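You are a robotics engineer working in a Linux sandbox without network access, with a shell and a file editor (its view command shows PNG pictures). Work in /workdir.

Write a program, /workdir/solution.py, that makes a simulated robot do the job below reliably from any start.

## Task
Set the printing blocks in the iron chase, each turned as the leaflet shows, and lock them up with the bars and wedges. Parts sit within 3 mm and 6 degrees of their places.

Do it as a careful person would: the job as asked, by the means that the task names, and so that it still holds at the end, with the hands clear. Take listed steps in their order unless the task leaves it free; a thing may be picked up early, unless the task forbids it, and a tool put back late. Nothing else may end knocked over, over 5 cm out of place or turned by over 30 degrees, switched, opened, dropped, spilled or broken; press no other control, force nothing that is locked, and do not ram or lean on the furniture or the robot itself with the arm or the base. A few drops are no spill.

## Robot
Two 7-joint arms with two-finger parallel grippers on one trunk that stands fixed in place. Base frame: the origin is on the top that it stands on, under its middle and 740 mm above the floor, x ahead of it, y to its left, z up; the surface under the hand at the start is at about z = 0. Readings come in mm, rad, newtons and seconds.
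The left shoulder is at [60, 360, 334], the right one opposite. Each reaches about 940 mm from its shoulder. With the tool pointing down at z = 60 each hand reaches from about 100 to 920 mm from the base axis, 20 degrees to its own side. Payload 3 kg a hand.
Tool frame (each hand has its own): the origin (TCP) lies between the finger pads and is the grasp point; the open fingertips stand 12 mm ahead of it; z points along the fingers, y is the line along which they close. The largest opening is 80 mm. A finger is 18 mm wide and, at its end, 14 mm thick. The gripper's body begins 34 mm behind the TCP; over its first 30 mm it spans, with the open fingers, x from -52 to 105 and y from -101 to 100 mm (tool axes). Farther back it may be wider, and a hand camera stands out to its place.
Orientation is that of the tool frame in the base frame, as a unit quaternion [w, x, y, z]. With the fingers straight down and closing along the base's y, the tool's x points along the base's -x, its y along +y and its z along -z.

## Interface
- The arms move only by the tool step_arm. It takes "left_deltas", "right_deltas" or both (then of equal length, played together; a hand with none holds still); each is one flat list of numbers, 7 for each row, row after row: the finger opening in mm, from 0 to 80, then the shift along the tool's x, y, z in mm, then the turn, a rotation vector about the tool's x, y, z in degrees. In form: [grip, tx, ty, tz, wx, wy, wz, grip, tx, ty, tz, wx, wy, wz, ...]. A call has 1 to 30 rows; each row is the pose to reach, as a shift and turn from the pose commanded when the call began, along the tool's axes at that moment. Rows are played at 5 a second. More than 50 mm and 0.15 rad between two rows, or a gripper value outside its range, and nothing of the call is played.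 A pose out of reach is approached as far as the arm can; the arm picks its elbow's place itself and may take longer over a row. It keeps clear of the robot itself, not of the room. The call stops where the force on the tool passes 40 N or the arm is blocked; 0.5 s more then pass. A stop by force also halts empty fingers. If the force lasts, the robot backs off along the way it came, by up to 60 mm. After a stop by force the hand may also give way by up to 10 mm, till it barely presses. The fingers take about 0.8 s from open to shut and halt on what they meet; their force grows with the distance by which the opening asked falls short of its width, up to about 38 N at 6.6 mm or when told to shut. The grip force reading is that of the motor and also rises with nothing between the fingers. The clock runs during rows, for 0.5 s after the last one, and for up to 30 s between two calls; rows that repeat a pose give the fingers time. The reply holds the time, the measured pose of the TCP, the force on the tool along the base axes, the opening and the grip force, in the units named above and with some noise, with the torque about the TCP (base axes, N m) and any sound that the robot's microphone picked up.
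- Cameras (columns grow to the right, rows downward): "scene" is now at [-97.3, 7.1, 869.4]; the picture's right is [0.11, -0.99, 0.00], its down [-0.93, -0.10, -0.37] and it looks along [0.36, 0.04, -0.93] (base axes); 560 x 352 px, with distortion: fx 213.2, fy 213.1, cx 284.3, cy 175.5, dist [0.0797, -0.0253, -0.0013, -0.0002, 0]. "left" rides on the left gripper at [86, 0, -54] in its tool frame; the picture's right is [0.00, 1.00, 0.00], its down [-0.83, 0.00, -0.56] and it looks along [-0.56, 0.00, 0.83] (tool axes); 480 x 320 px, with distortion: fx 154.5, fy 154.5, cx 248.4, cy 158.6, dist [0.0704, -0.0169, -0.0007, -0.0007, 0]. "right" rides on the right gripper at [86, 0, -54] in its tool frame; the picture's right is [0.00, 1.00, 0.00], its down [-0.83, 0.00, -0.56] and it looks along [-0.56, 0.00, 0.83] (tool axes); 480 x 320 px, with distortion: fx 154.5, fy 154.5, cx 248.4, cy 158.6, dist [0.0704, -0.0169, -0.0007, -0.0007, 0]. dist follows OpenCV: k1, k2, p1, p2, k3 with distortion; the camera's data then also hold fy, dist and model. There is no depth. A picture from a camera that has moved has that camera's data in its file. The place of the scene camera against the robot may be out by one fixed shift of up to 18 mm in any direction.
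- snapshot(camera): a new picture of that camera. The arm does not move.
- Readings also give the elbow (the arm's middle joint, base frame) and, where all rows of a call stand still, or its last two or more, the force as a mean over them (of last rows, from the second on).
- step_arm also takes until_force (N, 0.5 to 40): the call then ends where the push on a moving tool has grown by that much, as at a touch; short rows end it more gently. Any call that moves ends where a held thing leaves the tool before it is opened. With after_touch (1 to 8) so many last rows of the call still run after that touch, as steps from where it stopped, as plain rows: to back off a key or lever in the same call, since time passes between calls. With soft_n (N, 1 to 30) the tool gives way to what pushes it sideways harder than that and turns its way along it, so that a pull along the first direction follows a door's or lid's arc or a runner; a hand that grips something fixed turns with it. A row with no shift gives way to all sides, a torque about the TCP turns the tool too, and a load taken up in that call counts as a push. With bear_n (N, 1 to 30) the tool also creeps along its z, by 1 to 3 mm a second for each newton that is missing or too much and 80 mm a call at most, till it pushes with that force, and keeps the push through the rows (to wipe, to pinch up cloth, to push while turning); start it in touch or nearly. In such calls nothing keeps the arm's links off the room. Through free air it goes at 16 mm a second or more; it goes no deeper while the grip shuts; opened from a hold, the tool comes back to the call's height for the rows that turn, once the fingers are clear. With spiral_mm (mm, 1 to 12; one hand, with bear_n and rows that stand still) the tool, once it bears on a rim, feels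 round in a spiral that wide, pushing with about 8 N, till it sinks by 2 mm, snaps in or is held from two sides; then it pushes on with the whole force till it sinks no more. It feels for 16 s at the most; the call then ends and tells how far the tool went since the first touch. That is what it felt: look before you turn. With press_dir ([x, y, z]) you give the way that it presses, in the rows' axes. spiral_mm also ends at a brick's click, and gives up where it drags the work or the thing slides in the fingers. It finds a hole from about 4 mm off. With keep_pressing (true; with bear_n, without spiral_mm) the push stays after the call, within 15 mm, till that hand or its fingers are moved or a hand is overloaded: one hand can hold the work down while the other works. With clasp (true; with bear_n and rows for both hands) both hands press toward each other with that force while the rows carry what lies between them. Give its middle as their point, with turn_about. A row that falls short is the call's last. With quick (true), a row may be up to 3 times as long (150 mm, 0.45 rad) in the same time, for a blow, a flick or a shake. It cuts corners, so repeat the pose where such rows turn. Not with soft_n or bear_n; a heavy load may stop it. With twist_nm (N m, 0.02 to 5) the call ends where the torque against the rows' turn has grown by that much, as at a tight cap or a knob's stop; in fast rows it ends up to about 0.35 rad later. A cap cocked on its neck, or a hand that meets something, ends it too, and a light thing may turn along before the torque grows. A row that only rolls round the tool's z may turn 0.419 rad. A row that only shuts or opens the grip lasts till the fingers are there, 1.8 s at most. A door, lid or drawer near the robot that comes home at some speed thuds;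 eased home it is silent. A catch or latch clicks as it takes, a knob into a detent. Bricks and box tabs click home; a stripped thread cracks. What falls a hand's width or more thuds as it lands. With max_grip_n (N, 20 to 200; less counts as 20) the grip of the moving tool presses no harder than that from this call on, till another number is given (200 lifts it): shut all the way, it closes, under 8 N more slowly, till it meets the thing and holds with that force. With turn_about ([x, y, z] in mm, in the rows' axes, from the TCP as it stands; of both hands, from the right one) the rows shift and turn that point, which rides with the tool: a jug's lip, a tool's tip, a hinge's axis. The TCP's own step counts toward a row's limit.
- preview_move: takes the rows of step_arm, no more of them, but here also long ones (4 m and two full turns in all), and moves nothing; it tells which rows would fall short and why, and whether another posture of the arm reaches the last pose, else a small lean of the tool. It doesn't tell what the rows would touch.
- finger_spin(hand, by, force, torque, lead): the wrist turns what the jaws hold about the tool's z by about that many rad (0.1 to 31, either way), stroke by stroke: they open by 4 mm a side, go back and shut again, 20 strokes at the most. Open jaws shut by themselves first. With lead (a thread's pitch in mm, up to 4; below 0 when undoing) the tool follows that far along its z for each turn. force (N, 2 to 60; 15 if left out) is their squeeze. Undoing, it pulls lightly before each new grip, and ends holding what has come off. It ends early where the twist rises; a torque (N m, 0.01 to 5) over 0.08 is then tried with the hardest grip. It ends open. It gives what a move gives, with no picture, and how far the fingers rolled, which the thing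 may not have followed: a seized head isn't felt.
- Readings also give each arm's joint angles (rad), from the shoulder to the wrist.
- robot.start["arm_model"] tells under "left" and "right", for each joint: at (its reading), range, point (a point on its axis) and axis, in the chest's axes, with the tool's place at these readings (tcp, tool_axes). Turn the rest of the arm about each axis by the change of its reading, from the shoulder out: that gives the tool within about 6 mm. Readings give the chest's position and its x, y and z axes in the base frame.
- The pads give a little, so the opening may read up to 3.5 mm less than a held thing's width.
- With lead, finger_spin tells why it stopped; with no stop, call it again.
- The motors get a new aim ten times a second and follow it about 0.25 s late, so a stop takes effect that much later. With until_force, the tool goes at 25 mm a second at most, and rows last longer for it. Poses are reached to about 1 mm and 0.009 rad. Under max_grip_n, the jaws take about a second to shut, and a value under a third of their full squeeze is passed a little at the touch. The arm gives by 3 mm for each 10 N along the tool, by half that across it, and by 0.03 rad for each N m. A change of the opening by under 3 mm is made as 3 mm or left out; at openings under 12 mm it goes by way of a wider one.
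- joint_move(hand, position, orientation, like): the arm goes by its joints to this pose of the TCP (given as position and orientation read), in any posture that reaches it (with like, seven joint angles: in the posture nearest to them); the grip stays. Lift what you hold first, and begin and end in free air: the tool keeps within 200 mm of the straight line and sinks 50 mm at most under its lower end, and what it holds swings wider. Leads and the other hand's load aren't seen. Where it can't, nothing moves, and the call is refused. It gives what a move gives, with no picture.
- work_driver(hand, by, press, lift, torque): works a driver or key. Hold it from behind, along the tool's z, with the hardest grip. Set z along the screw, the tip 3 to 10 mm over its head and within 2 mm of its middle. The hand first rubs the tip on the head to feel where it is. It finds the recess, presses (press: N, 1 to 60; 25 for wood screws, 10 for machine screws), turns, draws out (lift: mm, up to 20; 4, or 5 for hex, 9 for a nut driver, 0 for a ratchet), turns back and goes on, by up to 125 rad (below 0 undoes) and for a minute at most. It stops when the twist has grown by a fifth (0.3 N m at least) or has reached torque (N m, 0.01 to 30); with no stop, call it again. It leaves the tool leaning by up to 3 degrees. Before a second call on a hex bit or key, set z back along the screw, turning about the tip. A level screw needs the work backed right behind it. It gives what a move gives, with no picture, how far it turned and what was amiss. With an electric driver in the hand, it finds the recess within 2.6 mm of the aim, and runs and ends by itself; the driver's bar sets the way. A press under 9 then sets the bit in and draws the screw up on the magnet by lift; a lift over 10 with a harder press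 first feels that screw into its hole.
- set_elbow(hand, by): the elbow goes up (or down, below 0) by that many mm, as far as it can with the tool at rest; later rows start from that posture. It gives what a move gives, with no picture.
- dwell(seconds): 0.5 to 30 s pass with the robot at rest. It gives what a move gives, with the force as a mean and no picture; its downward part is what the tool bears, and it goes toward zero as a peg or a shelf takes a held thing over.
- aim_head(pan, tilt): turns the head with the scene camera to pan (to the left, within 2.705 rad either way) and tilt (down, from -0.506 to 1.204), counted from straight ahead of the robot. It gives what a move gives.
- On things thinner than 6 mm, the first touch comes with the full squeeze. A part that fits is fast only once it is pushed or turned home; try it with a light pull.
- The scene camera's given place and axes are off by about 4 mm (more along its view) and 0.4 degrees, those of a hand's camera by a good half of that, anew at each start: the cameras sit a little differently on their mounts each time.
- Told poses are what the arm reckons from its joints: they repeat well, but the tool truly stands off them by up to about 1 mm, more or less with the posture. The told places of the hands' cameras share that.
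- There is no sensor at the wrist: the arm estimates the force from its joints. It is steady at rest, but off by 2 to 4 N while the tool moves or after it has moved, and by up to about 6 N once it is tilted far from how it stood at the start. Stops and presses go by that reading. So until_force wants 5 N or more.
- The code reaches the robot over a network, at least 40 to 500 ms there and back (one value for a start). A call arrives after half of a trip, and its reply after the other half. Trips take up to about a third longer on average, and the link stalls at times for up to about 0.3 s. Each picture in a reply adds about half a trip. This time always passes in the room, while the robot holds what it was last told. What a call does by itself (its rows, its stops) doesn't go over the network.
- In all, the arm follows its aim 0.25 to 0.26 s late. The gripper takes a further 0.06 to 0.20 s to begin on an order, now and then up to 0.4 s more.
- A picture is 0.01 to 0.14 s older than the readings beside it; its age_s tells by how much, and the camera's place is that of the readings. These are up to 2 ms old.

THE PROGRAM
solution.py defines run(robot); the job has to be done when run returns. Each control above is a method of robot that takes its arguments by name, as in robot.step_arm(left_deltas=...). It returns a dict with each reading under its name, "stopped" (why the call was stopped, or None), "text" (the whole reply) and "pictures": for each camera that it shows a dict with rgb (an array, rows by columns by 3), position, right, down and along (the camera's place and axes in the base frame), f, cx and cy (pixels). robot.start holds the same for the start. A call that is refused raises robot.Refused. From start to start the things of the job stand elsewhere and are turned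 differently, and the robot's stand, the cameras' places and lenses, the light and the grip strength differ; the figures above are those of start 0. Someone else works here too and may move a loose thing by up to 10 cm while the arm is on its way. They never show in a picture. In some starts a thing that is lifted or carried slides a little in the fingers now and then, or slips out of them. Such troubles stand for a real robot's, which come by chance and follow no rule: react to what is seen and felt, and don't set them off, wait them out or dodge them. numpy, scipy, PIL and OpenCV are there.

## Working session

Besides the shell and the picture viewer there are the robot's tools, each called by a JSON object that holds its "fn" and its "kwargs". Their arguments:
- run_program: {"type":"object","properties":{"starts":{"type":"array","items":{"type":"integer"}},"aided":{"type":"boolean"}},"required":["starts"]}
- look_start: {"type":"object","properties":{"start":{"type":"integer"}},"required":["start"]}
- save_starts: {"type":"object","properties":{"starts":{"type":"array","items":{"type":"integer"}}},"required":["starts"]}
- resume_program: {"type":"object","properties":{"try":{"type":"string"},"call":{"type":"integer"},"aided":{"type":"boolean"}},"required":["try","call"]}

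Start 0 reads:
time: 0.0
left_position: [538.0, 176.4, 326.4]
left_orientation: [0.0, 0.0, 1.0, 0.0]
left_contact_force: [0.0, 0.0, 0.0]
left_moment: [0.0, 0.0, 0.0]
left_opening: 80.1
left_grasp_force: 0.1
left_joint angles: [0.276, -0.099, 0.087, 2.199, 0.01, 1.04, 0.36]
left_elbow: [107.0, 339.0, 657.0]
right_position: [612.7, -310.6, 311.2]
right_orientation: [0.0, 0.0, 1.0, 0.0]
right_contact_force: [0.0, 0.0, 0.0]
right_moment: [0.0, 0.0, 0.0]
right_opening: 80.1
right_grasp_force: 0.0
right_joint angles: [0.065, 0.042, 0.024, 2.073, -0.002, 1.026, 0.089]
right_elbow: [155.1, -352.0, 646.0]
chest position: [0.1, -0.0, 333.9]
chest axes: [[1.0, 0.0004, 0.0], [-0.0004, 1.0, 0.0], [0.0, 0.0, 1.0]]
head pan, tilt: [0.112, 1.197]
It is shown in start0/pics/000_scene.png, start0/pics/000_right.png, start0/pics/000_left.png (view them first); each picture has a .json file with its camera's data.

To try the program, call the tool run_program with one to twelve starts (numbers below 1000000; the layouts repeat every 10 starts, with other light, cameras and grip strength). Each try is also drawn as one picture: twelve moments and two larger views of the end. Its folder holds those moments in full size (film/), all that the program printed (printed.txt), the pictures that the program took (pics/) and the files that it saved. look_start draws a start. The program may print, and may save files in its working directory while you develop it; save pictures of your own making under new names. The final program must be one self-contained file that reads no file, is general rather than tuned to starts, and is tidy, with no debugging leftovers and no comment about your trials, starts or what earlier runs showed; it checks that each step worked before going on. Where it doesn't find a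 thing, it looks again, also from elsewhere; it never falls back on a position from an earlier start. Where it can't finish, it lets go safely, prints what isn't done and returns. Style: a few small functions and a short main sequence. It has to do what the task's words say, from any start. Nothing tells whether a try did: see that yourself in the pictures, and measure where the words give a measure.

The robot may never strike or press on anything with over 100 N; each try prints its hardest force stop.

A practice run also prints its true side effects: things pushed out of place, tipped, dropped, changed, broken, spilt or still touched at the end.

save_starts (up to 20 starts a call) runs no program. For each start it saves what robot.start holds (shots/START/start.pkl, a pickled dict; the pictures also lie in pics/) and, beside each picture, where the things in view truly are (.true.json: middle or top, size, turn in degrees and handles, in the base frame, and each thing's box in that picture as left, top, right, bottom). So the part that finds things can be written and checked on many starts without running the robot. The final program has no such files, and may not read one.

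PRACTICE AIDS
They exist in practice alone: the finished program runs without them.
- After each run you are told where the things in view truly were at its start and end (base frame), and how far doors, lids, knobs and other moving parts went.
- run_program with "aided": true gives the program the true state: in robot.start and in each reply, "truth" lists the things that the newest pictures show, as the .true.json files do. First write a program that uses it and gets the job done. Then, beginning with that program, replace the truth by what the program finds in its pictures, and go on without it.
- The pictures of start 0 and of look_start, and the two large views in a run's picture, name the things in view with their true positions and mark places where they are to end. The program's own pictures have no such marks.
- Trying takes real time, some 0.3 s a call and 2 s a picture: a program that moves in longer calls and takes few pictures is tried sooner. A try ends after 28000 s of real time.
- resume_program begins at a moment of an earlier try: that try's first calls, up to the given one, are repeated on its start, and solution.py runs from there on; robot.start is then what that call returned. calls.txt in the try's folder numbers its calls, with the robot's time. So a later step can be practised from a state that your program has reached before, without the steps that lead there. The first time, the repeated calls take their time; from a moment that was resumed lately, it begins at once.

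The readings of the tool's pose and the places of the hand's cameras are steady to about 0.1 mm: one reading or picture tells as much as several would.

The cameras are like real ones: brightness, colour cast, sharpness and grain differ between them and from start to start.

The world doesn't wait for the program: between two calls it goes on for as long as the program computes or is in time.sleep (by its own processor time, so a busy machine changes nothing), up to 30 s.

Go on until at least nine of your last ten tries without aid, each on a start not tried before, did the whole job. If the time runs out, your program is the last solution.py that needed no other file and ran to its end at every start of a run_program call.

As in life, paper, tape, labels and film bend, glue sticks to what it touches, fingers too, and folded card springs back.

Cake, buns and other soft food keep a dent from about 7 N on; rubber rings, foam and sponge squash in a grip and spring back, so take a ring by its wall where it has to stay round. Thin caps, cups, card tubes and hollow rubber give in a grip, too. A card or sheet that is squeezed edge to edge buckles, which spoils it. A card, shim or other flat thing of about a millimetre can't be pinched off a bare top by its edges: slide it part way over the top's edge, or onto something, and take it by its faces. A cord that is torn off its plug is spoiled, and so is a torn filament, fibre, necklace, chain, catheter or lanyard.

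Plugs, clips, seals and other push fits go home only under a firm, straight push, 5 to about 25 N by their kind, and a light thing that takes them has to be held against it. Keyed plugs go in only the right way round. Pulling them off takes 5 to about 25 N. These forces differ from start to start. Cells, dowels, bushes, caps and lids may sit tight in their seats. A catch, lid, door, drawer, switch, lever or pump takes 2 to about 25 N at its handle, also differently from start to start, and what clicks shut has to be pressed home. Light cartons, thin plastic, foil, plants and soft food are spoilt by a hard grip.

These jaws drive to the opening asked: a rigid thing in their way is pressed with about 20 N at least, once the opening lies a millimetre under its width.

```bash
cd /workdir; ls -laR . | head -50; nproc; free -g; python3 -c "import cv2, scipy, numpy; print(cv2.__version__, scipy.__version__, numpy.__version__)"
```

```text
.:
total 16
drwxr-xr-x  4 agent agent 4096 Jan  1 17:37 .
drwxr-xr-x 22 root  root  4096 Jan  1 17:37 ..
drwxr-xr-x  2 agent agent 4096 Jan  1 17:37 pics
drwxr-xr-x  3 agent agent 4096 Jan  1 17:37 start0

./pics:
total 8
drwxr-xr-x 2 agent agent 4096 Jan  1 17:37 .
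drwxr-xr-x 4 agent agent 4096 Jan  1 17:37 ..

./start0:
total 12
drwxr-xr-x 3 agent agent 4096 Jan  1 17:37 .
drwxr-xr-x 4 agent agent 4096 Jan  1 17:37 ..
drwxr-xr-x 2 agent agent 4096 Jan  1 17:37 pics

./start0/pics:
total 804
drwxr-xr-x 2 agent agent   4096 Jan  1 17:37 .
drwxr-xr-x 3 agent agent   4096 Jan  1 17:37 ..
-rw-r--r-- 1 agent agent    272 Jan  1  1970 000_left.json
-rw-r--r-- 1 agent agent 254968 Jan  1  1970 000_left.png
-rw-r--r-- 1 agent agent    272 Jan  1  1970 000_right.json
-rw-r--r-- 1 agent agent 249736 Jan  1  1970 000_right.png
-rw-r--r-- 1 agent agent    271 Jan  1  1970 000_scene.json
-rw-r--r-- 1 agent agent 293359 Jan  1  1970 000_scene.png
2
               total        used        free      shared  buff/cache   available
Mem:               3           0           3           0           0           3
Swap:              0           0           0
4.12.0 1.16.1 2.3.5
```

View /workdir/start0/pics/000_scene.png

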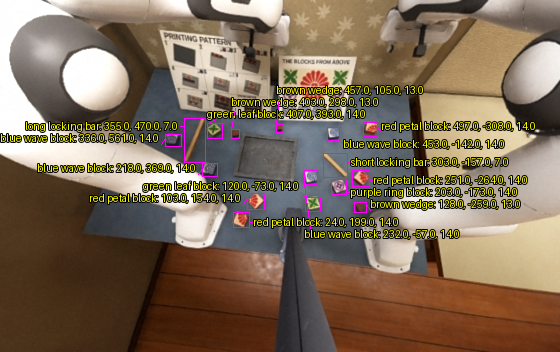

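View /workdir/start0/pics/000_right.png

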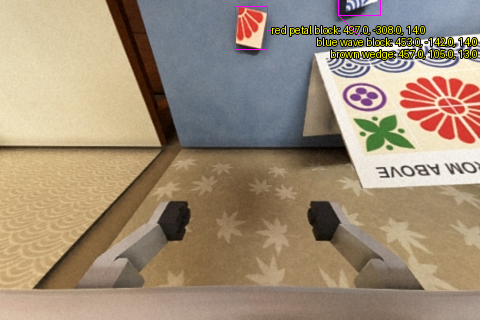

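View /workdir/start0/pics/000_left.png

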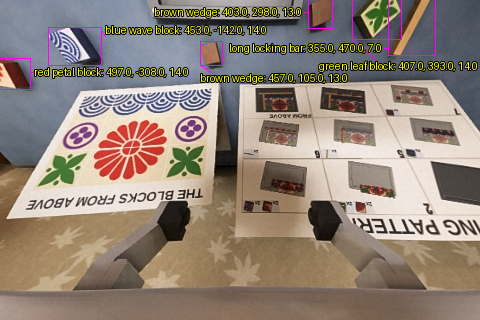

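{"fn": "save_starts", "kwargs": {"starts": [0,1,2,3,4,5,6,7,8,9,10,11,12,13,14,15,16,17,18,19]}}

```text
shots/0: start.pkl, pics/000_scene.true.json, pics/000_right.true.json, pics/000_left.true.json
shots/1: start.pkl, pics/000_scene.true.json, pics/000_right.true.json, pics/000_left.true.json
shots/2: start.pkl, pics/000_scene.true.json, pics/000_right.true.json, pics/000_left.true.json
shots/3: start.pkl, pics/000_scene.true.json, pics/000_right.true.json, pics/000_left.true.json
shots/4: start.pkl, pics/000_scene.true.json, pics/000_right.true.json, pics/000_left.true.json
shots/5: start.pkl, pics/000_scene.true.json, pics/000_right.true.json, pics/000_left.true.json
shots/6: start.pkl, pics/000_scene.true.json, pics/000_right.true.json, pics/000_left.true.json
shots/7: start.pkl, pics/000_scene.true.json, pics/000_right.true.json, pics/000_left.true.json
shots/8: start.pkl, pics/000_scene.true.json, pics/000_right.true.json, pics/000_left.true.json
shots/9: start.pkl, pics/000_scene.true.json, pics/000_right.true.json, pics/000_left.true.json
shots/10: start.pkl, pics/000_scene.true.json, pics/000_right.true.json, pics/000_left.true.json
shots/11: start.pkl, pics/000_scene.true.json, pics/000_right.true.json, pics/000_left.true.json
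shots/12: start.pkl, pics/000_scene.true.json, pics/000_right.true.json, pics/000_left.true.json
shots/13: start.pkl, pics/000_scene.true.json, pics/000_right.true.json, pics/000_left.true.json
shots/14: start.pkl, pics/000_scene.true.json, pics/000_right.true.json, pics/000_left.true.json
shots/15: start.pkl, pics/000_scene.true.json, pics/000_right.true.json, pics/000_left.true.json
shots/16: start.pkl, pics/000_scene.true.json, pics/000_right.true.json, pics/000_left.true.json
shots/17: start.pkl, pics/000_scene.true.json, pics/000_right.true.json, pics/000_left.true.json
shots/18: start.pkl, pics/000_scene.true.json, pics/000_right.true.json, pics/000_left.true.json
shots/19: start.pkl, pics/000_scene.true.json, pics/000_right.true.json, pics/000_left.true.json
```

{"fn": "look_start", "kwargs": {"start": 1}}

```text
time: 0.0
left_position: [523.0, -4.1, 300.9]
left_orientation: [0.0, -0.003, 1.0, -0.001]
left_contact_force: [0.0, 0.0, 0.0]
left_moment: [0.0, 0.0, 0.0]
left_opening: 80.1
left_grasp_force: 0.1
left_joint angles: [0.581, 0.15, 0.089, 1.96, -0.014, 1.03, 0.679]
left_elbow: [164.2, 283.0, 634.0]
right_position: [523.2, -413.5, 269.7]
right_orientation: [0.0, -0.001, 1.0, 0.0]
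right_contact_force: [0.0, 0.0, 0.0]
right_moment: [0.0, 0.0, 0.0]
right_opening: 80.1
right_grasp_force: 0.0
right_joint angles: [-0.119, -0.162, 0.002, 2.428, 0.0, 0.876, -0.117]
right_elbow: [90.0, -363.1, 658.9]
chest position: [0.1, 0.1, 333.9]
chest axes: [[1.0, 0.0004, 0.0], [-0.0004, 1.0, 0.0], [0.0, 0.0, 1.0]]
head pan, tilt: [0.206, 1.187]
pictures: runs/002_start1/pics/000_scene.png, runs/002_start1/pics/000_right.png, runs/002_start1/pics/000_left.png
```

```bash
cd /workdir; cat shots/0/pics/000_scene.true.json; echo; cat shots/0/pics/000_scene.json; echo; cat shots/0/pics/000_left.json; python3 -c "
import pickle
d=pickle.load(open('shots/0/start.pkl','rb'))
for k,v in d.items():
    if k=='pictures':
        for c,p in v.items():
            print(c,{a:(b if a!='rgb' else b.shape) for a,b in p.items()})
    else: print(k,repr(v))
"
```

```text
{"time_s": 0.0, "things": [{"name": "green leaf block", "centre": [407.0, 393.0, 14.0], "size": [45.0, 45.0, 28.0], "yaw": -132.0, "tilt": 0, "foot_top_z": [0.0, 28.0], "box": [207, 123, 222, 138]}, {"name": "red petal block", "centre": [497.0, -308.0, 14.0], "size": [45.0, 45.0, 28.0], "yaw": -100.0, "tilt": 0, "foot_top_z": [0.0, 28.0], "box": [363, 122, 377, 136]}, {"name": "red petal block", "centre": [24.0, 199.0, 14.0], "size": [45.0, 45.0, 28.0], "yaw": -13.0, "tilt": 0, "foot_top_z": [0.0, 28.0], "box": [233, 212, 249, 227]}, {"name": "green leaf block", "centre": [120.0, -73.0, 14.0], "size": [45.0, 45.0, 28.0], "yaw": 20.0, "tilt": 0, "foot_top_z": [0.0, 28.0], "box": [305, 197, 320, 211]}, {"name": "purple ring block", "centre": [203.0, -173.0, 14.0], "size": [45.0, 45.0, 28.0], "yaw": 117.0, "tilt": 0, "foot_top_z": [0.0, 28.0], "box": [331, 179, 346, 194]}, {"name": "red petal block", "centre": [103.0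, 154.0, 14.0], "size": [45.0, 45.0, 28.0], "yaw": 142.0, "tilt": 0, "foot_top_z": [0.0, 28.0], "box": [247, 193, 264, 209]}, {"name": "red petal block", "centre": [251.0, -264.0, 14.0], "size": [45.0, 45.0, 28.0], "yaw": -37.0, "tilt": 0, "foot_top_z": [0.0, 28.0], "box": [352, 170, 369, 186]}, {"name": "blue wave block", "centre": [336.0, 561.0, 14.0], "size": [45.0, 45.0, 28.0], "yaw": -88.0, "tilt": 0, "foot_top_z": [0.0, 28.0], "box": [165, 134, 181, 146]}, {"name": "blue wave block", "centre": [453.0, -142.0, 14.0], "size": [45.0, 45.0, 28.0], "yaw": 13.0, "tilt": 0, "foot_top_z": [0.0, 28.0], "box": [327, 127, 339, 140]}, {"name": "blue wave block", "centre": [232.0, -57.0, 14.0], "size": [45.0, 45.0, 28.0], "yaw": 17.0, "tilt": 0, "foot_top_z": [0.0, 28.0], "box": [304, 170, 317, 184]}, {"name": "blue wave block", "centre": [218.0, 369.0, 14.0], "size": [45.0, 45.0, 28.0], "yaw": -4.0, "tilt": 0, "foot_top_z": [0.0, 28.0], "box": [202, 163, 217, 176]}, {"name": "short locking bar", "centre": [303.0, -157.0, 7.0], "size": [134.0, 14.0, 14.0], "yaw": -133.0, "tilt": 0, "foot_top_z": [0.0, 14.0], "box": [323, 153, 347, 177]}, {"name": "long locking bar", "centre": [355.0, 470.0, 7.0], "size": [218.0, 14.0, 14.0], "yaw": 174.0, "tilt": 0, "foot_top_z": [0.0, 14.0], "box": [184, 118, 205, 162]}, {"name": "brown wedge", "centre": [403.0, 298.0, 13.0], "size": [30.0, 30.0, 25.0], "yaw": 17.0, "tilt": 0, "foot_top_z": [0.0, 25.0], "box": [231, 129, 239, 138]}, {"name": "brown wedge", "centre": [457.0, 105.0, 13.0], "size": [30.0, 30.0, 25.0], "yaw": 99.0, "tilt": 0, "foot_top_z": [0.0, 25.0], "box": [276, 124, 283, 132]}, {"name": "brown wedge", "centre": [128.0, -259.0, 13.0], "size": [30.0, 30.0, 25.0], "yaw": -157.0, "tilt": 0, "foot_top_z": [0.0, 25.0], "box": [354,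 202, 366, 212]}]}
{"position": [-97.3, 7.1, 869.4], "right": [0.1123, -0.9937, 0.0], "down": [-0.925, -0.1045, -0.3652], "along": [0.3629, 0.041, -0.9309], "f": 213.2, "cx": 284.3, "cy": 175.5, "fy": 213.1, "dist": [0.0797, -0.0253, -0.0013, -0.0002, 0], "model": "radial", "age_s": 0.027}
{"position": [451.8, 176.7, 381.4], "right": [-0.0014, 1.0, -0.0011], "down": [0.826, 0.0018, 0.5637], "along": [0.5637, -0.0001, -0.826], "f": 154.5, "cx": 248.4, "cy": 158.6, "fy": 154.5, "dist": [0.0704, -0.0169, -0.0007, -0.0007, 0], "model": "radial", "age_s": 0.046}stopped None
text 'time: 0.0\nleft_position: [538.0, 176.4, 326.4]\nleft_orientation: [0.0, 0.0, 1.0, 0.0]\nleft_contact_force: [0.0, 0.0, 0.0]\nleft_moment: [0.0, 0.0, 0.0]\nleft_opening: 80.1\nleft_grasp_force: 0.1\nleft_joint angles: [0.276, -0.099, 0.087, 2.199, 0.01, 1.04, 0.36]\nleft_elbow: [107.0, 339.0, 657.0]\nright_position: [612.7, -310.6, 311.2]\nright_orientation: [0.0, 0.0, 1.0, 0.0]\nright_contact_force: [0.0, 0.0, 0.0]\nright_moment: [0.0, 0.0, 0.0]\nright_opening: 80.1\nright_grasp_force: 0.0\nright_joint angles: [0.065, 0.042, 0.024, 2.073, -0.002, 1.026, 0.089]\nright_elbow: [155.1, -352.0, 646.0]\nchest position: [0.1, -0.0, 333.9]\nchest axes: [[1.0, 0.0004, 0.0], [-0.0004, 1.0, 0.0], [0.0, 0.0, 1.0]]\nhead pan, tilt: [0.112, 1.197]'
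time 0.0
left_position [538.0, 176.4, 326.4]
left_orientation [0.0, 0.0, 1.0, 0.0]
left_contact_force [0.0, 0.0, 0.0]
left_moment [0.0, 0.0, 0.0]
left_opening 80.1
left_grasp_force 0.1
left_joint angles [0.276, -0.099, 0.087, 2.199, 0.01, 1.04, 0.36]
left_elbow [107.0, 339.0, 657.0]
right_position [612.7, -310.6, 311.2]
right_orientation [0.0, 0.0, 1.0, 0.0]
right_contact_force [0.0, 0.0, 0.0]
right_moment [0.0, 0.0, 0.0]
right_opening 80.1
right_grasp_force 0.0
right_joint angles [0.065, 0.042, 0.024, 2.073, -0.002, 1.026, 0.089]
right_elbow [155.1, -352.0, 646.0]
chest position [0.1, -0.0, 333.9]
chest axes [[1.0, 0.0004, 0.0], [-0.0004, 1.0, 0.0], [0.0, 0.0, 1.0]]
head pan, tilt [0.112, 1.197]
scene {'position': array([-97.3,   7.1, 869.4]), 'right': array([ 0.1123, -0.9937,  0.    ]), 'down': array([-0.925 , -0.1045, -0.3652]), 'along': array([ 0.3629,  0.041 , -0.9309]), 'f': 213.2, 'cx': 284.3, 'cy': 175.5, 'fy': 213.1, 'dist': array([ 0.0797, -0.0253, -0.0013, -0.0002,  0.    ]), 'model': 'radial', 'age_s': 0.027, 'rgb': (352, 560, 3)}
right {'position': array([ 527.4, -311.7,  366.1]), 'right': array([-1.4e-03,  1.0e+00, -7.0e-04]), 'down': array([0.826 , 0.0016, 0.5636]), 'along': array([ 5.636e-01,  1.000e-04, -8.260e-01]), 'f': 154.5, 'cx': 248.4, 'cy': 158.6, 'fy': 154.5, 'dist': array([ 0.0704, -0.0169, -0.0007, -0.0007,  0.    ]), 'model': 'radial', 'age_s': 0.022, 'rgb': (320, 480, 3)}
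left {'position': array([451.8, 176.7, 381.4]), 'right': array([-0.0014,  1.    , -0.0011]), 'down': array([0.826 , 0.0018, 0.5637]), 'along': array([ 5.637e-01, -1.000e-04, -8.260e-01]), 'f': 154.5, 'cx': 248.4, 'cy': 158.6, 'fy': 154.5, 'dist': array([ 0.0704, -0.0169, -0.0007, -0.0007,  0.    ]), 'model': 'radial', 'age_s': 0.046, 'rgb': (320, 480, 3)}
arm_model {'left': {'at': [0.27663, -0.09896, 0.08814, 2.19999, 0.00995, 1.03987, 0.35954], 'range': [[-2.86234, 2.86234], [-1.72788, 1.72788], [-2.86234, 2.86234], [0.10472, 3.03687], [-2.86234, 2.86234], [-0.57596, 3.12414], [-3.64774, 2.07694]], 'point': [[60.0, 360.0, 0.0], [60.0, 360.0, 0.0], [30.0, 368.5, 314.5], [106.7, 339.2, 322.6], [455.5, 207.3, 199.5], [455.5, 207.3, 199.5], [537.9, 176.4, 92.5]], 'axis': [[0.0, 0.0, -1.0], [0.2731, 0.962, 0.0], [0.095, -0.027, -0.9951], [0.3563, 0.9343, 0.0087], [-0.8075, 0.3032, 0.506], [0.3516, 0.9362, 0.0], [-0.0004, 0.0001, 1.0]], 'slides': [False, False, False, False, False, False, False], 'tcp': [538.0, 176.4, -7.5], 'tool_axes': [[-1.0, -0.0002, -0.0004], [-0.0002, 1.0, -0.0001], [0.0004, -0.0001, -1.0]]}, 'right': {'at': [0.06405, 0.04171, 0.02496, 2.07345, -0.0014, 1.0259, 0.08936], 'range': [[-2.86234, 2.86234], [-1.72788, 1.72788], [-2.86234, 2.86234], [0.10472, 3.03687], [-2.86234, 2.86234], [-0.57596, 3.12414], [-3.64774, 2.07694]], 'point': [[60.0, -360.0, 0.0], [60.0, -360.0, 0.0], [73.2, -359.2, 315.8], [155.3, -351.8, 312.3], [525.0, -318.7, 184.0], [525.0, -318.7, 184.0], [612.7, -310.8, 77.0]], 'axis': [[0.0, 0.0, 1.0], [-0.064, 0.9979, 0.0], [0.0417, 0.0027, 0.9991], [-0.0889, 0.996, 0.001], [0.8519, 0.0766, -0.518], [-0.0896, 0.996, -0.0001], [0.0003, -0.0001, -1.0]], 'slides': [False, False, False, False, False, False, False], 'tcp': [612.7, -310.8, -23.0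], 'tool_axes': [[-1.0, -0.0004, -0.0003], [-0.0004, 1.0, -0.0001], [0.0003, -0.0001, -1.0]]}}
```

```bash
cd /workdir; mkdir -p v; python3 -c "
from PIL import Image
for c in ['scene','left','right']:
    im=Image.open(f'shots/0/pics/000_{c}.png'); print(im.size)
    if c=='scene': im=im.crop((130,10,430,260)).resize((1500,1250),Image.LANCZOS)
    else: im=im.resize((1440,960),Image.LANCZOS)
    im.save(f'v/{c}.png')
"
```

```text
(560, 352)
(480, 320)
(480, 320)
```

View /workdir/v/scene.png

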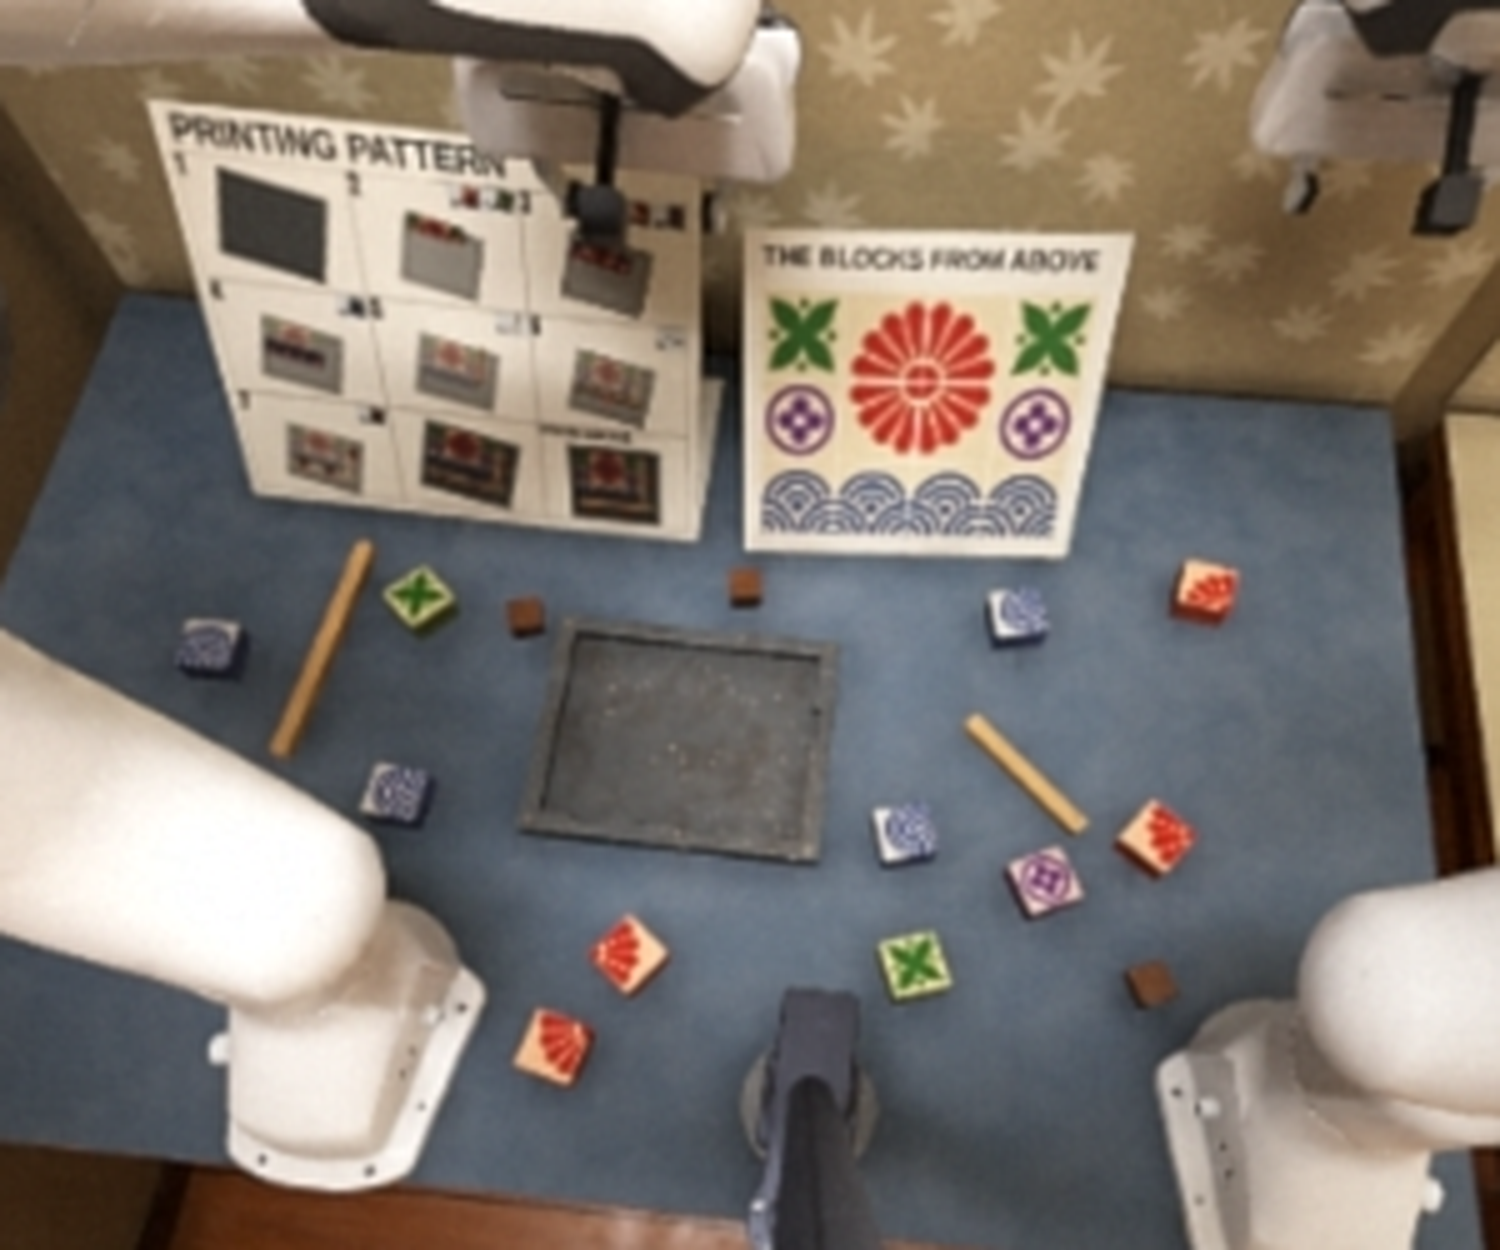

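View /workdir/v/left.png

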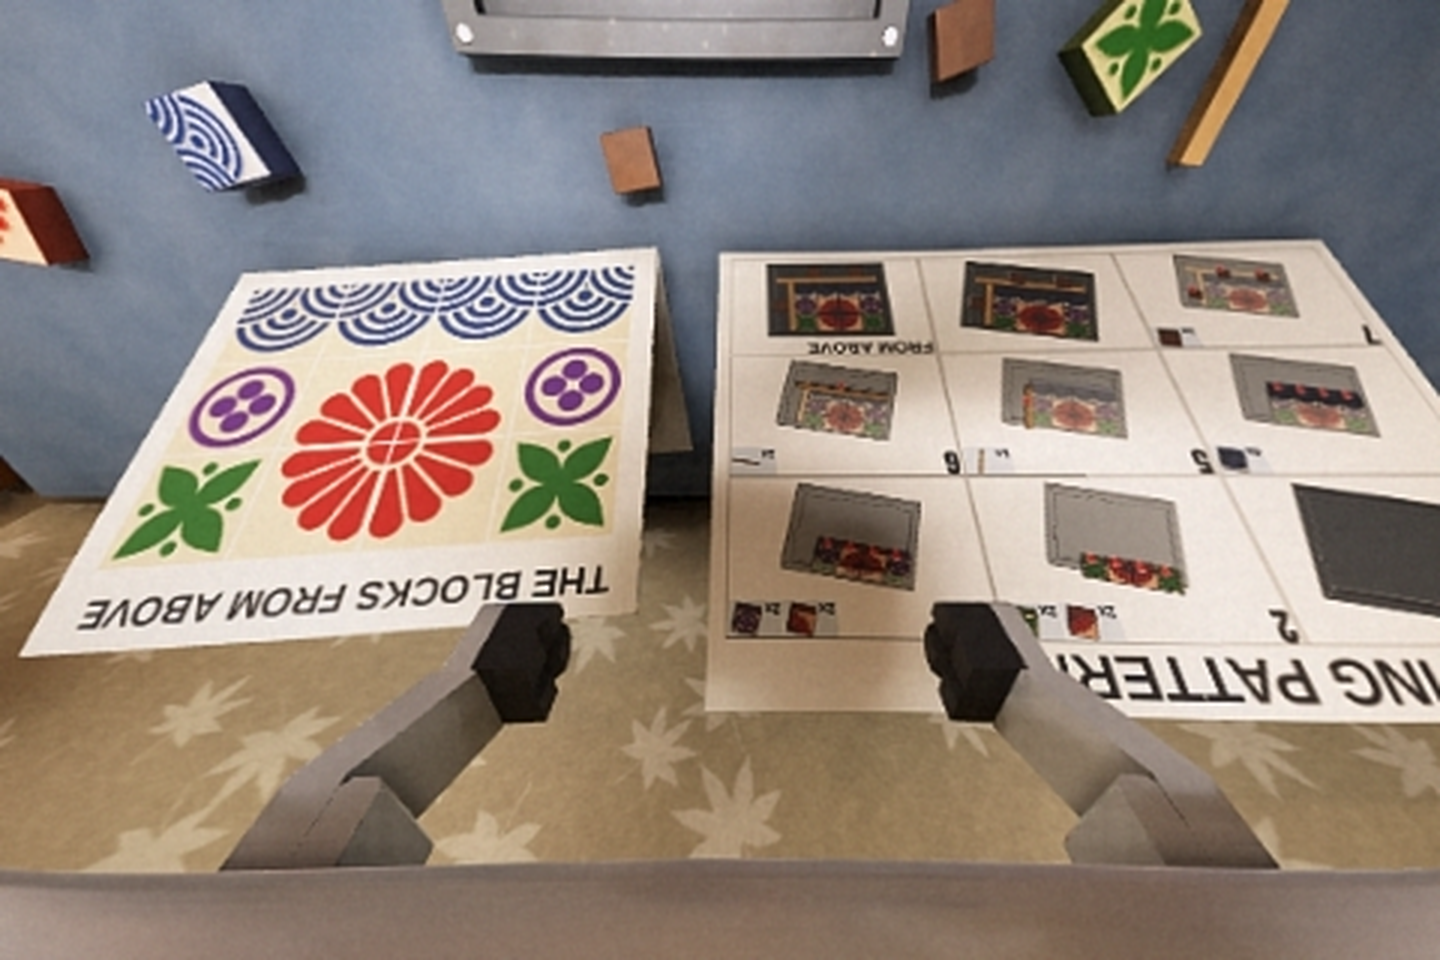

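```bash
cd /workdir; python3 -c "
from PIL import Image
for k in range(3):
    W=Image.new('RGB',(1680,1400))
    for j in range(4):
        s=k*4+j
        im=Image.open(f'shots/{s}/pics/000_scene.png').crop((110,0,470,300)).resize((840,700),Image.LANCZOS)
        W.paste(im,((j%2)*840,(j//2)*700))
    W.save(f'v/all{k}.png')
"
python3 -c "
import json,collections
for s in range(12):
    d={}
    for c in ['scene','left','right']:
        for t in json.load(open(f'shots/{s}/pics/000_{c}.true.json'))['things']:
            d[(t['name'],tuple(t['centre']))]=t
    print(s,len(d),dict(collections.Counter(k[0] for k in d)), set((t['name'],tuple(t['size']),t['tilt']) for t in d.values()))
"
```

```text
0 16 {'green leaf block': 2, 'red petal block': 4, 'purple ring block': 1, 'blue wave block': 4, 'short locking bar': 1, 'long locking bar': 1, 'brown wedge': 3} {('brown wedge', (30.0, 30.0, 25.0), 0), ('blue wave block', (45.0, 45.0, 28.0), 0), ('long locking bar', (218.0, 14.0, 14.0), 0), ('red petal block', (45.0, 45.0, 28.0), 0), ('short locking bar', (134.0, 14.0, 14.0), 0), ('green leaf block', (45.0, 45.0, 28.0), 0), ('purple ring block', (45.0, 45.0, 28.0), 0)}
1 16 {'green leaf block': 2, 'red petal block': 3, 'purple ring block': 2, 'blue wave block': 4, 'short locking bar': 1, 'long locking bar': 1, 'brown wedge': 3} {('brown wedge', (30.0, 30.0, 25.0), 0), ('blue wave block', (45.0, 45.0, 28.0), 0), ('long locking bar', (218.0, 14.0, 14.0), 0), ('red petal block', (45.0, 45.0, 28.0), 0), ('short locking bar', (134.0, 14.0, 14.0), 0), ('green leaf block', (45.0, 45.0, 28.0), 0), ('purple ring block', (45.0, 45.0, 28.0), 0)}
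2 16 {'green leaf block': 2, 'red petal block': 4, 'purple ring block': 2, 'blue wave block': 4, 'short locking bar': 1, 'long locking bar': 1, 'brown wedge': 2} {('brown wedge', (30.0, 30.0, 25.0), 0), ('blue wave block', (45.0, 45.0, 28.0), 0), ('long locking bar', (218.0, 14.0, 14.0), 0), ('red petal block', (45.0, 45.0, 28.0), 0), ('short locking bar', (134.0, 14.0, 14.0), 0), ('green leaf block', (45.0, 45.0, 28.0), 0), ('purple ring block', (45.0, 45.0, 28.0), 0)}
3 16 {'green leaf block': 2, 'red petal block': 3, 'purple ring block': 2, 'blue wave block': 4, 'short locking bar': 1, 'long locking bar': 1, 'brown wedge': 3} {('brown wedge', (30.0, 30.0, 25.0), 0), ('blue wave block', (45.0, 45.0, 28.0), 0), ('long locking bar', (218.0, 14.0, 14.0), 0), ('red petal block', (45.0, 45.0, 28.0), 0), ('short locking bar', (134.0, 14.0, 14.0), 0), ('green leaf block', (45.0, 45.0, 28.0), 0), ('purple ring block', (45.0, 45.0, 28.0), 0)}
4 16 {'green leaf block': 2, 'red petal block': 4, 'purple ring block': 2, 'blue wave block': 4, 'short locking bar': 1, 'long locking bar': 1, 'brown wedge': 2} {('brown wedge', (30.0, 30.0, 25.0), 0), ('blue wave block', (45.0, 45.0, 28.0), 0), ('long locking bar', (218.0, 14.0, 14.0), 0), ('red petal block', (45.0, 45.0, 28.0), 0), ('short locking bar', (134.0, 14.0, 14.0), 0), ('green leaf block', (45.0, 45.0, 28.0), 0), ('purple ring block', (45.0, 45.0, 28.0), 0)}
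5 16 {'green leaf block': 2, 'red petal block': 4, 'purple ring block': 2, 'blue wave block': 4, 'short locking bar': 1, 'long locking bar': 1, 'brown wedge': 2} {('brown wedge', (30.0, 30.0, 25.0), 0), ('blue wave block', (45.0, 45.0, 28.0), 0), ('long locking bar', (218.0, 14.0, 14.0), 0), ('red petal block', (45.0, 45.0, 28.0), 0), ('short locking bar', (134.0, 14.0, 14.0), 0), ('green leaf block', (45.0, 45.0, 28.0), 0), ('purple ring block', (45.0, 45.0, 28.0), 0)}
6 16 {'green leaf block': 2, 'red petal block': 4, 'purple ring block': 2, 'blue wave block': 4, 'short locking bar': 1, 'long locking bar': 1, 'brown wedge': 2} {('brown wedge', (30.0, 30.0, 25.0), 0), ('blue wave block', (45.0, 45.0, 28.0), 0), ('long locking bar', (218.0, 14.0, 14.0), 0), ('red petal block', (45.0, 45.0, 28.0), 0), ('short locking bar', (134.0, 14.0, 14.0), 0), ('green leaf block', (45.0, 45.0, 28.0), 0), ('purple ring block', (45.0, 45.0, 28.0), 0)}
7 16 {'green leaf block': 2, 'red petal block': 4, 'purple ring block': 2, 'blue wave block': 4, 'short locking bar': 1, 'long locking bar': 1, 'brown wedge': 2} {('brown wedge', (30.0, 30.0, 25.0), 0), ('blue wave block', (45.0, 45.0, 28.0), 0), ('long locking bar', (218.0, 14.0, 14.0), 0), ('red petal block', (45.0, 45.0, 28.0), 0), ('short locking bar', (134.0, 14.0, 14.0), 0), ('green leaf block', (45.0, 45.0, 28.0), 0), ('purple ring block', (45.0, 45.0, 28.0), 0)}
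8 16 {'green leaf block': 2, 'red petal block': 4, 'purple ring block': 2, 'blue wave block': 4, 'short locking bar': 1, 'long locking bar': 1, 'brown wedge': 2} {('brown wedge', (30.0, 30.0, 25.0), 0), ('blue wave block', (45.0, 45.0, 28.0), 0), ('long locking bar', (218.0, 14.0, 14.0), 0), ('red petal block', (45.0, 45.0, 28.0), 0), ('short locking bar', (134.0, 14.0, 14.0), 0), ('green leaf block', (45.0, 45.0, 28.0), 0), ('purple ring block', (45.0, 45.0, 28.0), 0)}
9 16 {'green leaf block': 2, 'red petal block': 3, 'purple ring block': 2, 'blue wave block': 3, 'short locking bar': 1, 'brown wedge': 3, 'layout card': 1, 'pattern leaflet': 1} {('layout card', (300.0, 173.0, 231.0), 0), ('brown wedge', (30.0, 30.0, 25.0), 0), ('blue wave block', (45.0, 45.0, 28.0), 0), ('red petal block', (45.0, 45.0, 28.0), 0), ('short locking bar', (134.0, 14.0, 14.0), 0), ('green leaf block', (45.0, 45.0, 28.0), 0), ('pattern leaflet', (420.0, 193.0, 265.0), 0), ('purple ring block', (45.0, 45.0, 28.0), 0)}
10 16 {'green leaf block': 2, 'red petal block': 4, 'purple ring block': 1, 'blue wave block': 4, 'short locking bar': 1, 'long locking bar': 1, 'brown wedge': 3} {('brown wedge', (30.0, 30.0, 25.0), 0), ('blue wave block', (45.0, 45.0, 28.0), 0), ('long locking bar', (218.0, 14.0, 14.0), 0), ('red petal block', (45.0, 45.0, 28.0), 0), ('short locking bar', (134.0, 14.0, 14.0), 0), ('green leaf block', (45.0, 45.0, 28.0), 0), ('purple ring block', (45.0, 45.0, 28.0), 0)}
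11 16 {'green leaf block': 2, 'red petal block': 3, 'purple ring block': 2, 'blue wave block': 4, 'short locking bar': 1, 'long locking bar': 1, 'brown wedge': 3} {('brown wedge', (30.0, 30.0, 25.0), 0), ('blue wave block', (45.0, 45.0, 28.0), 0), ('long locking bar', (218.0, 14.0, 14.0), 0), ('red petal block', (45.0, 45.0, 28.0), 0), ('short locking bar', (134.0, 14.0, 14.0), 0), ('green leaf block', (45.0, 45.0, 28.0), 0), ('purple ring block', (45.0, 45.0, 28.0), 0)}
```

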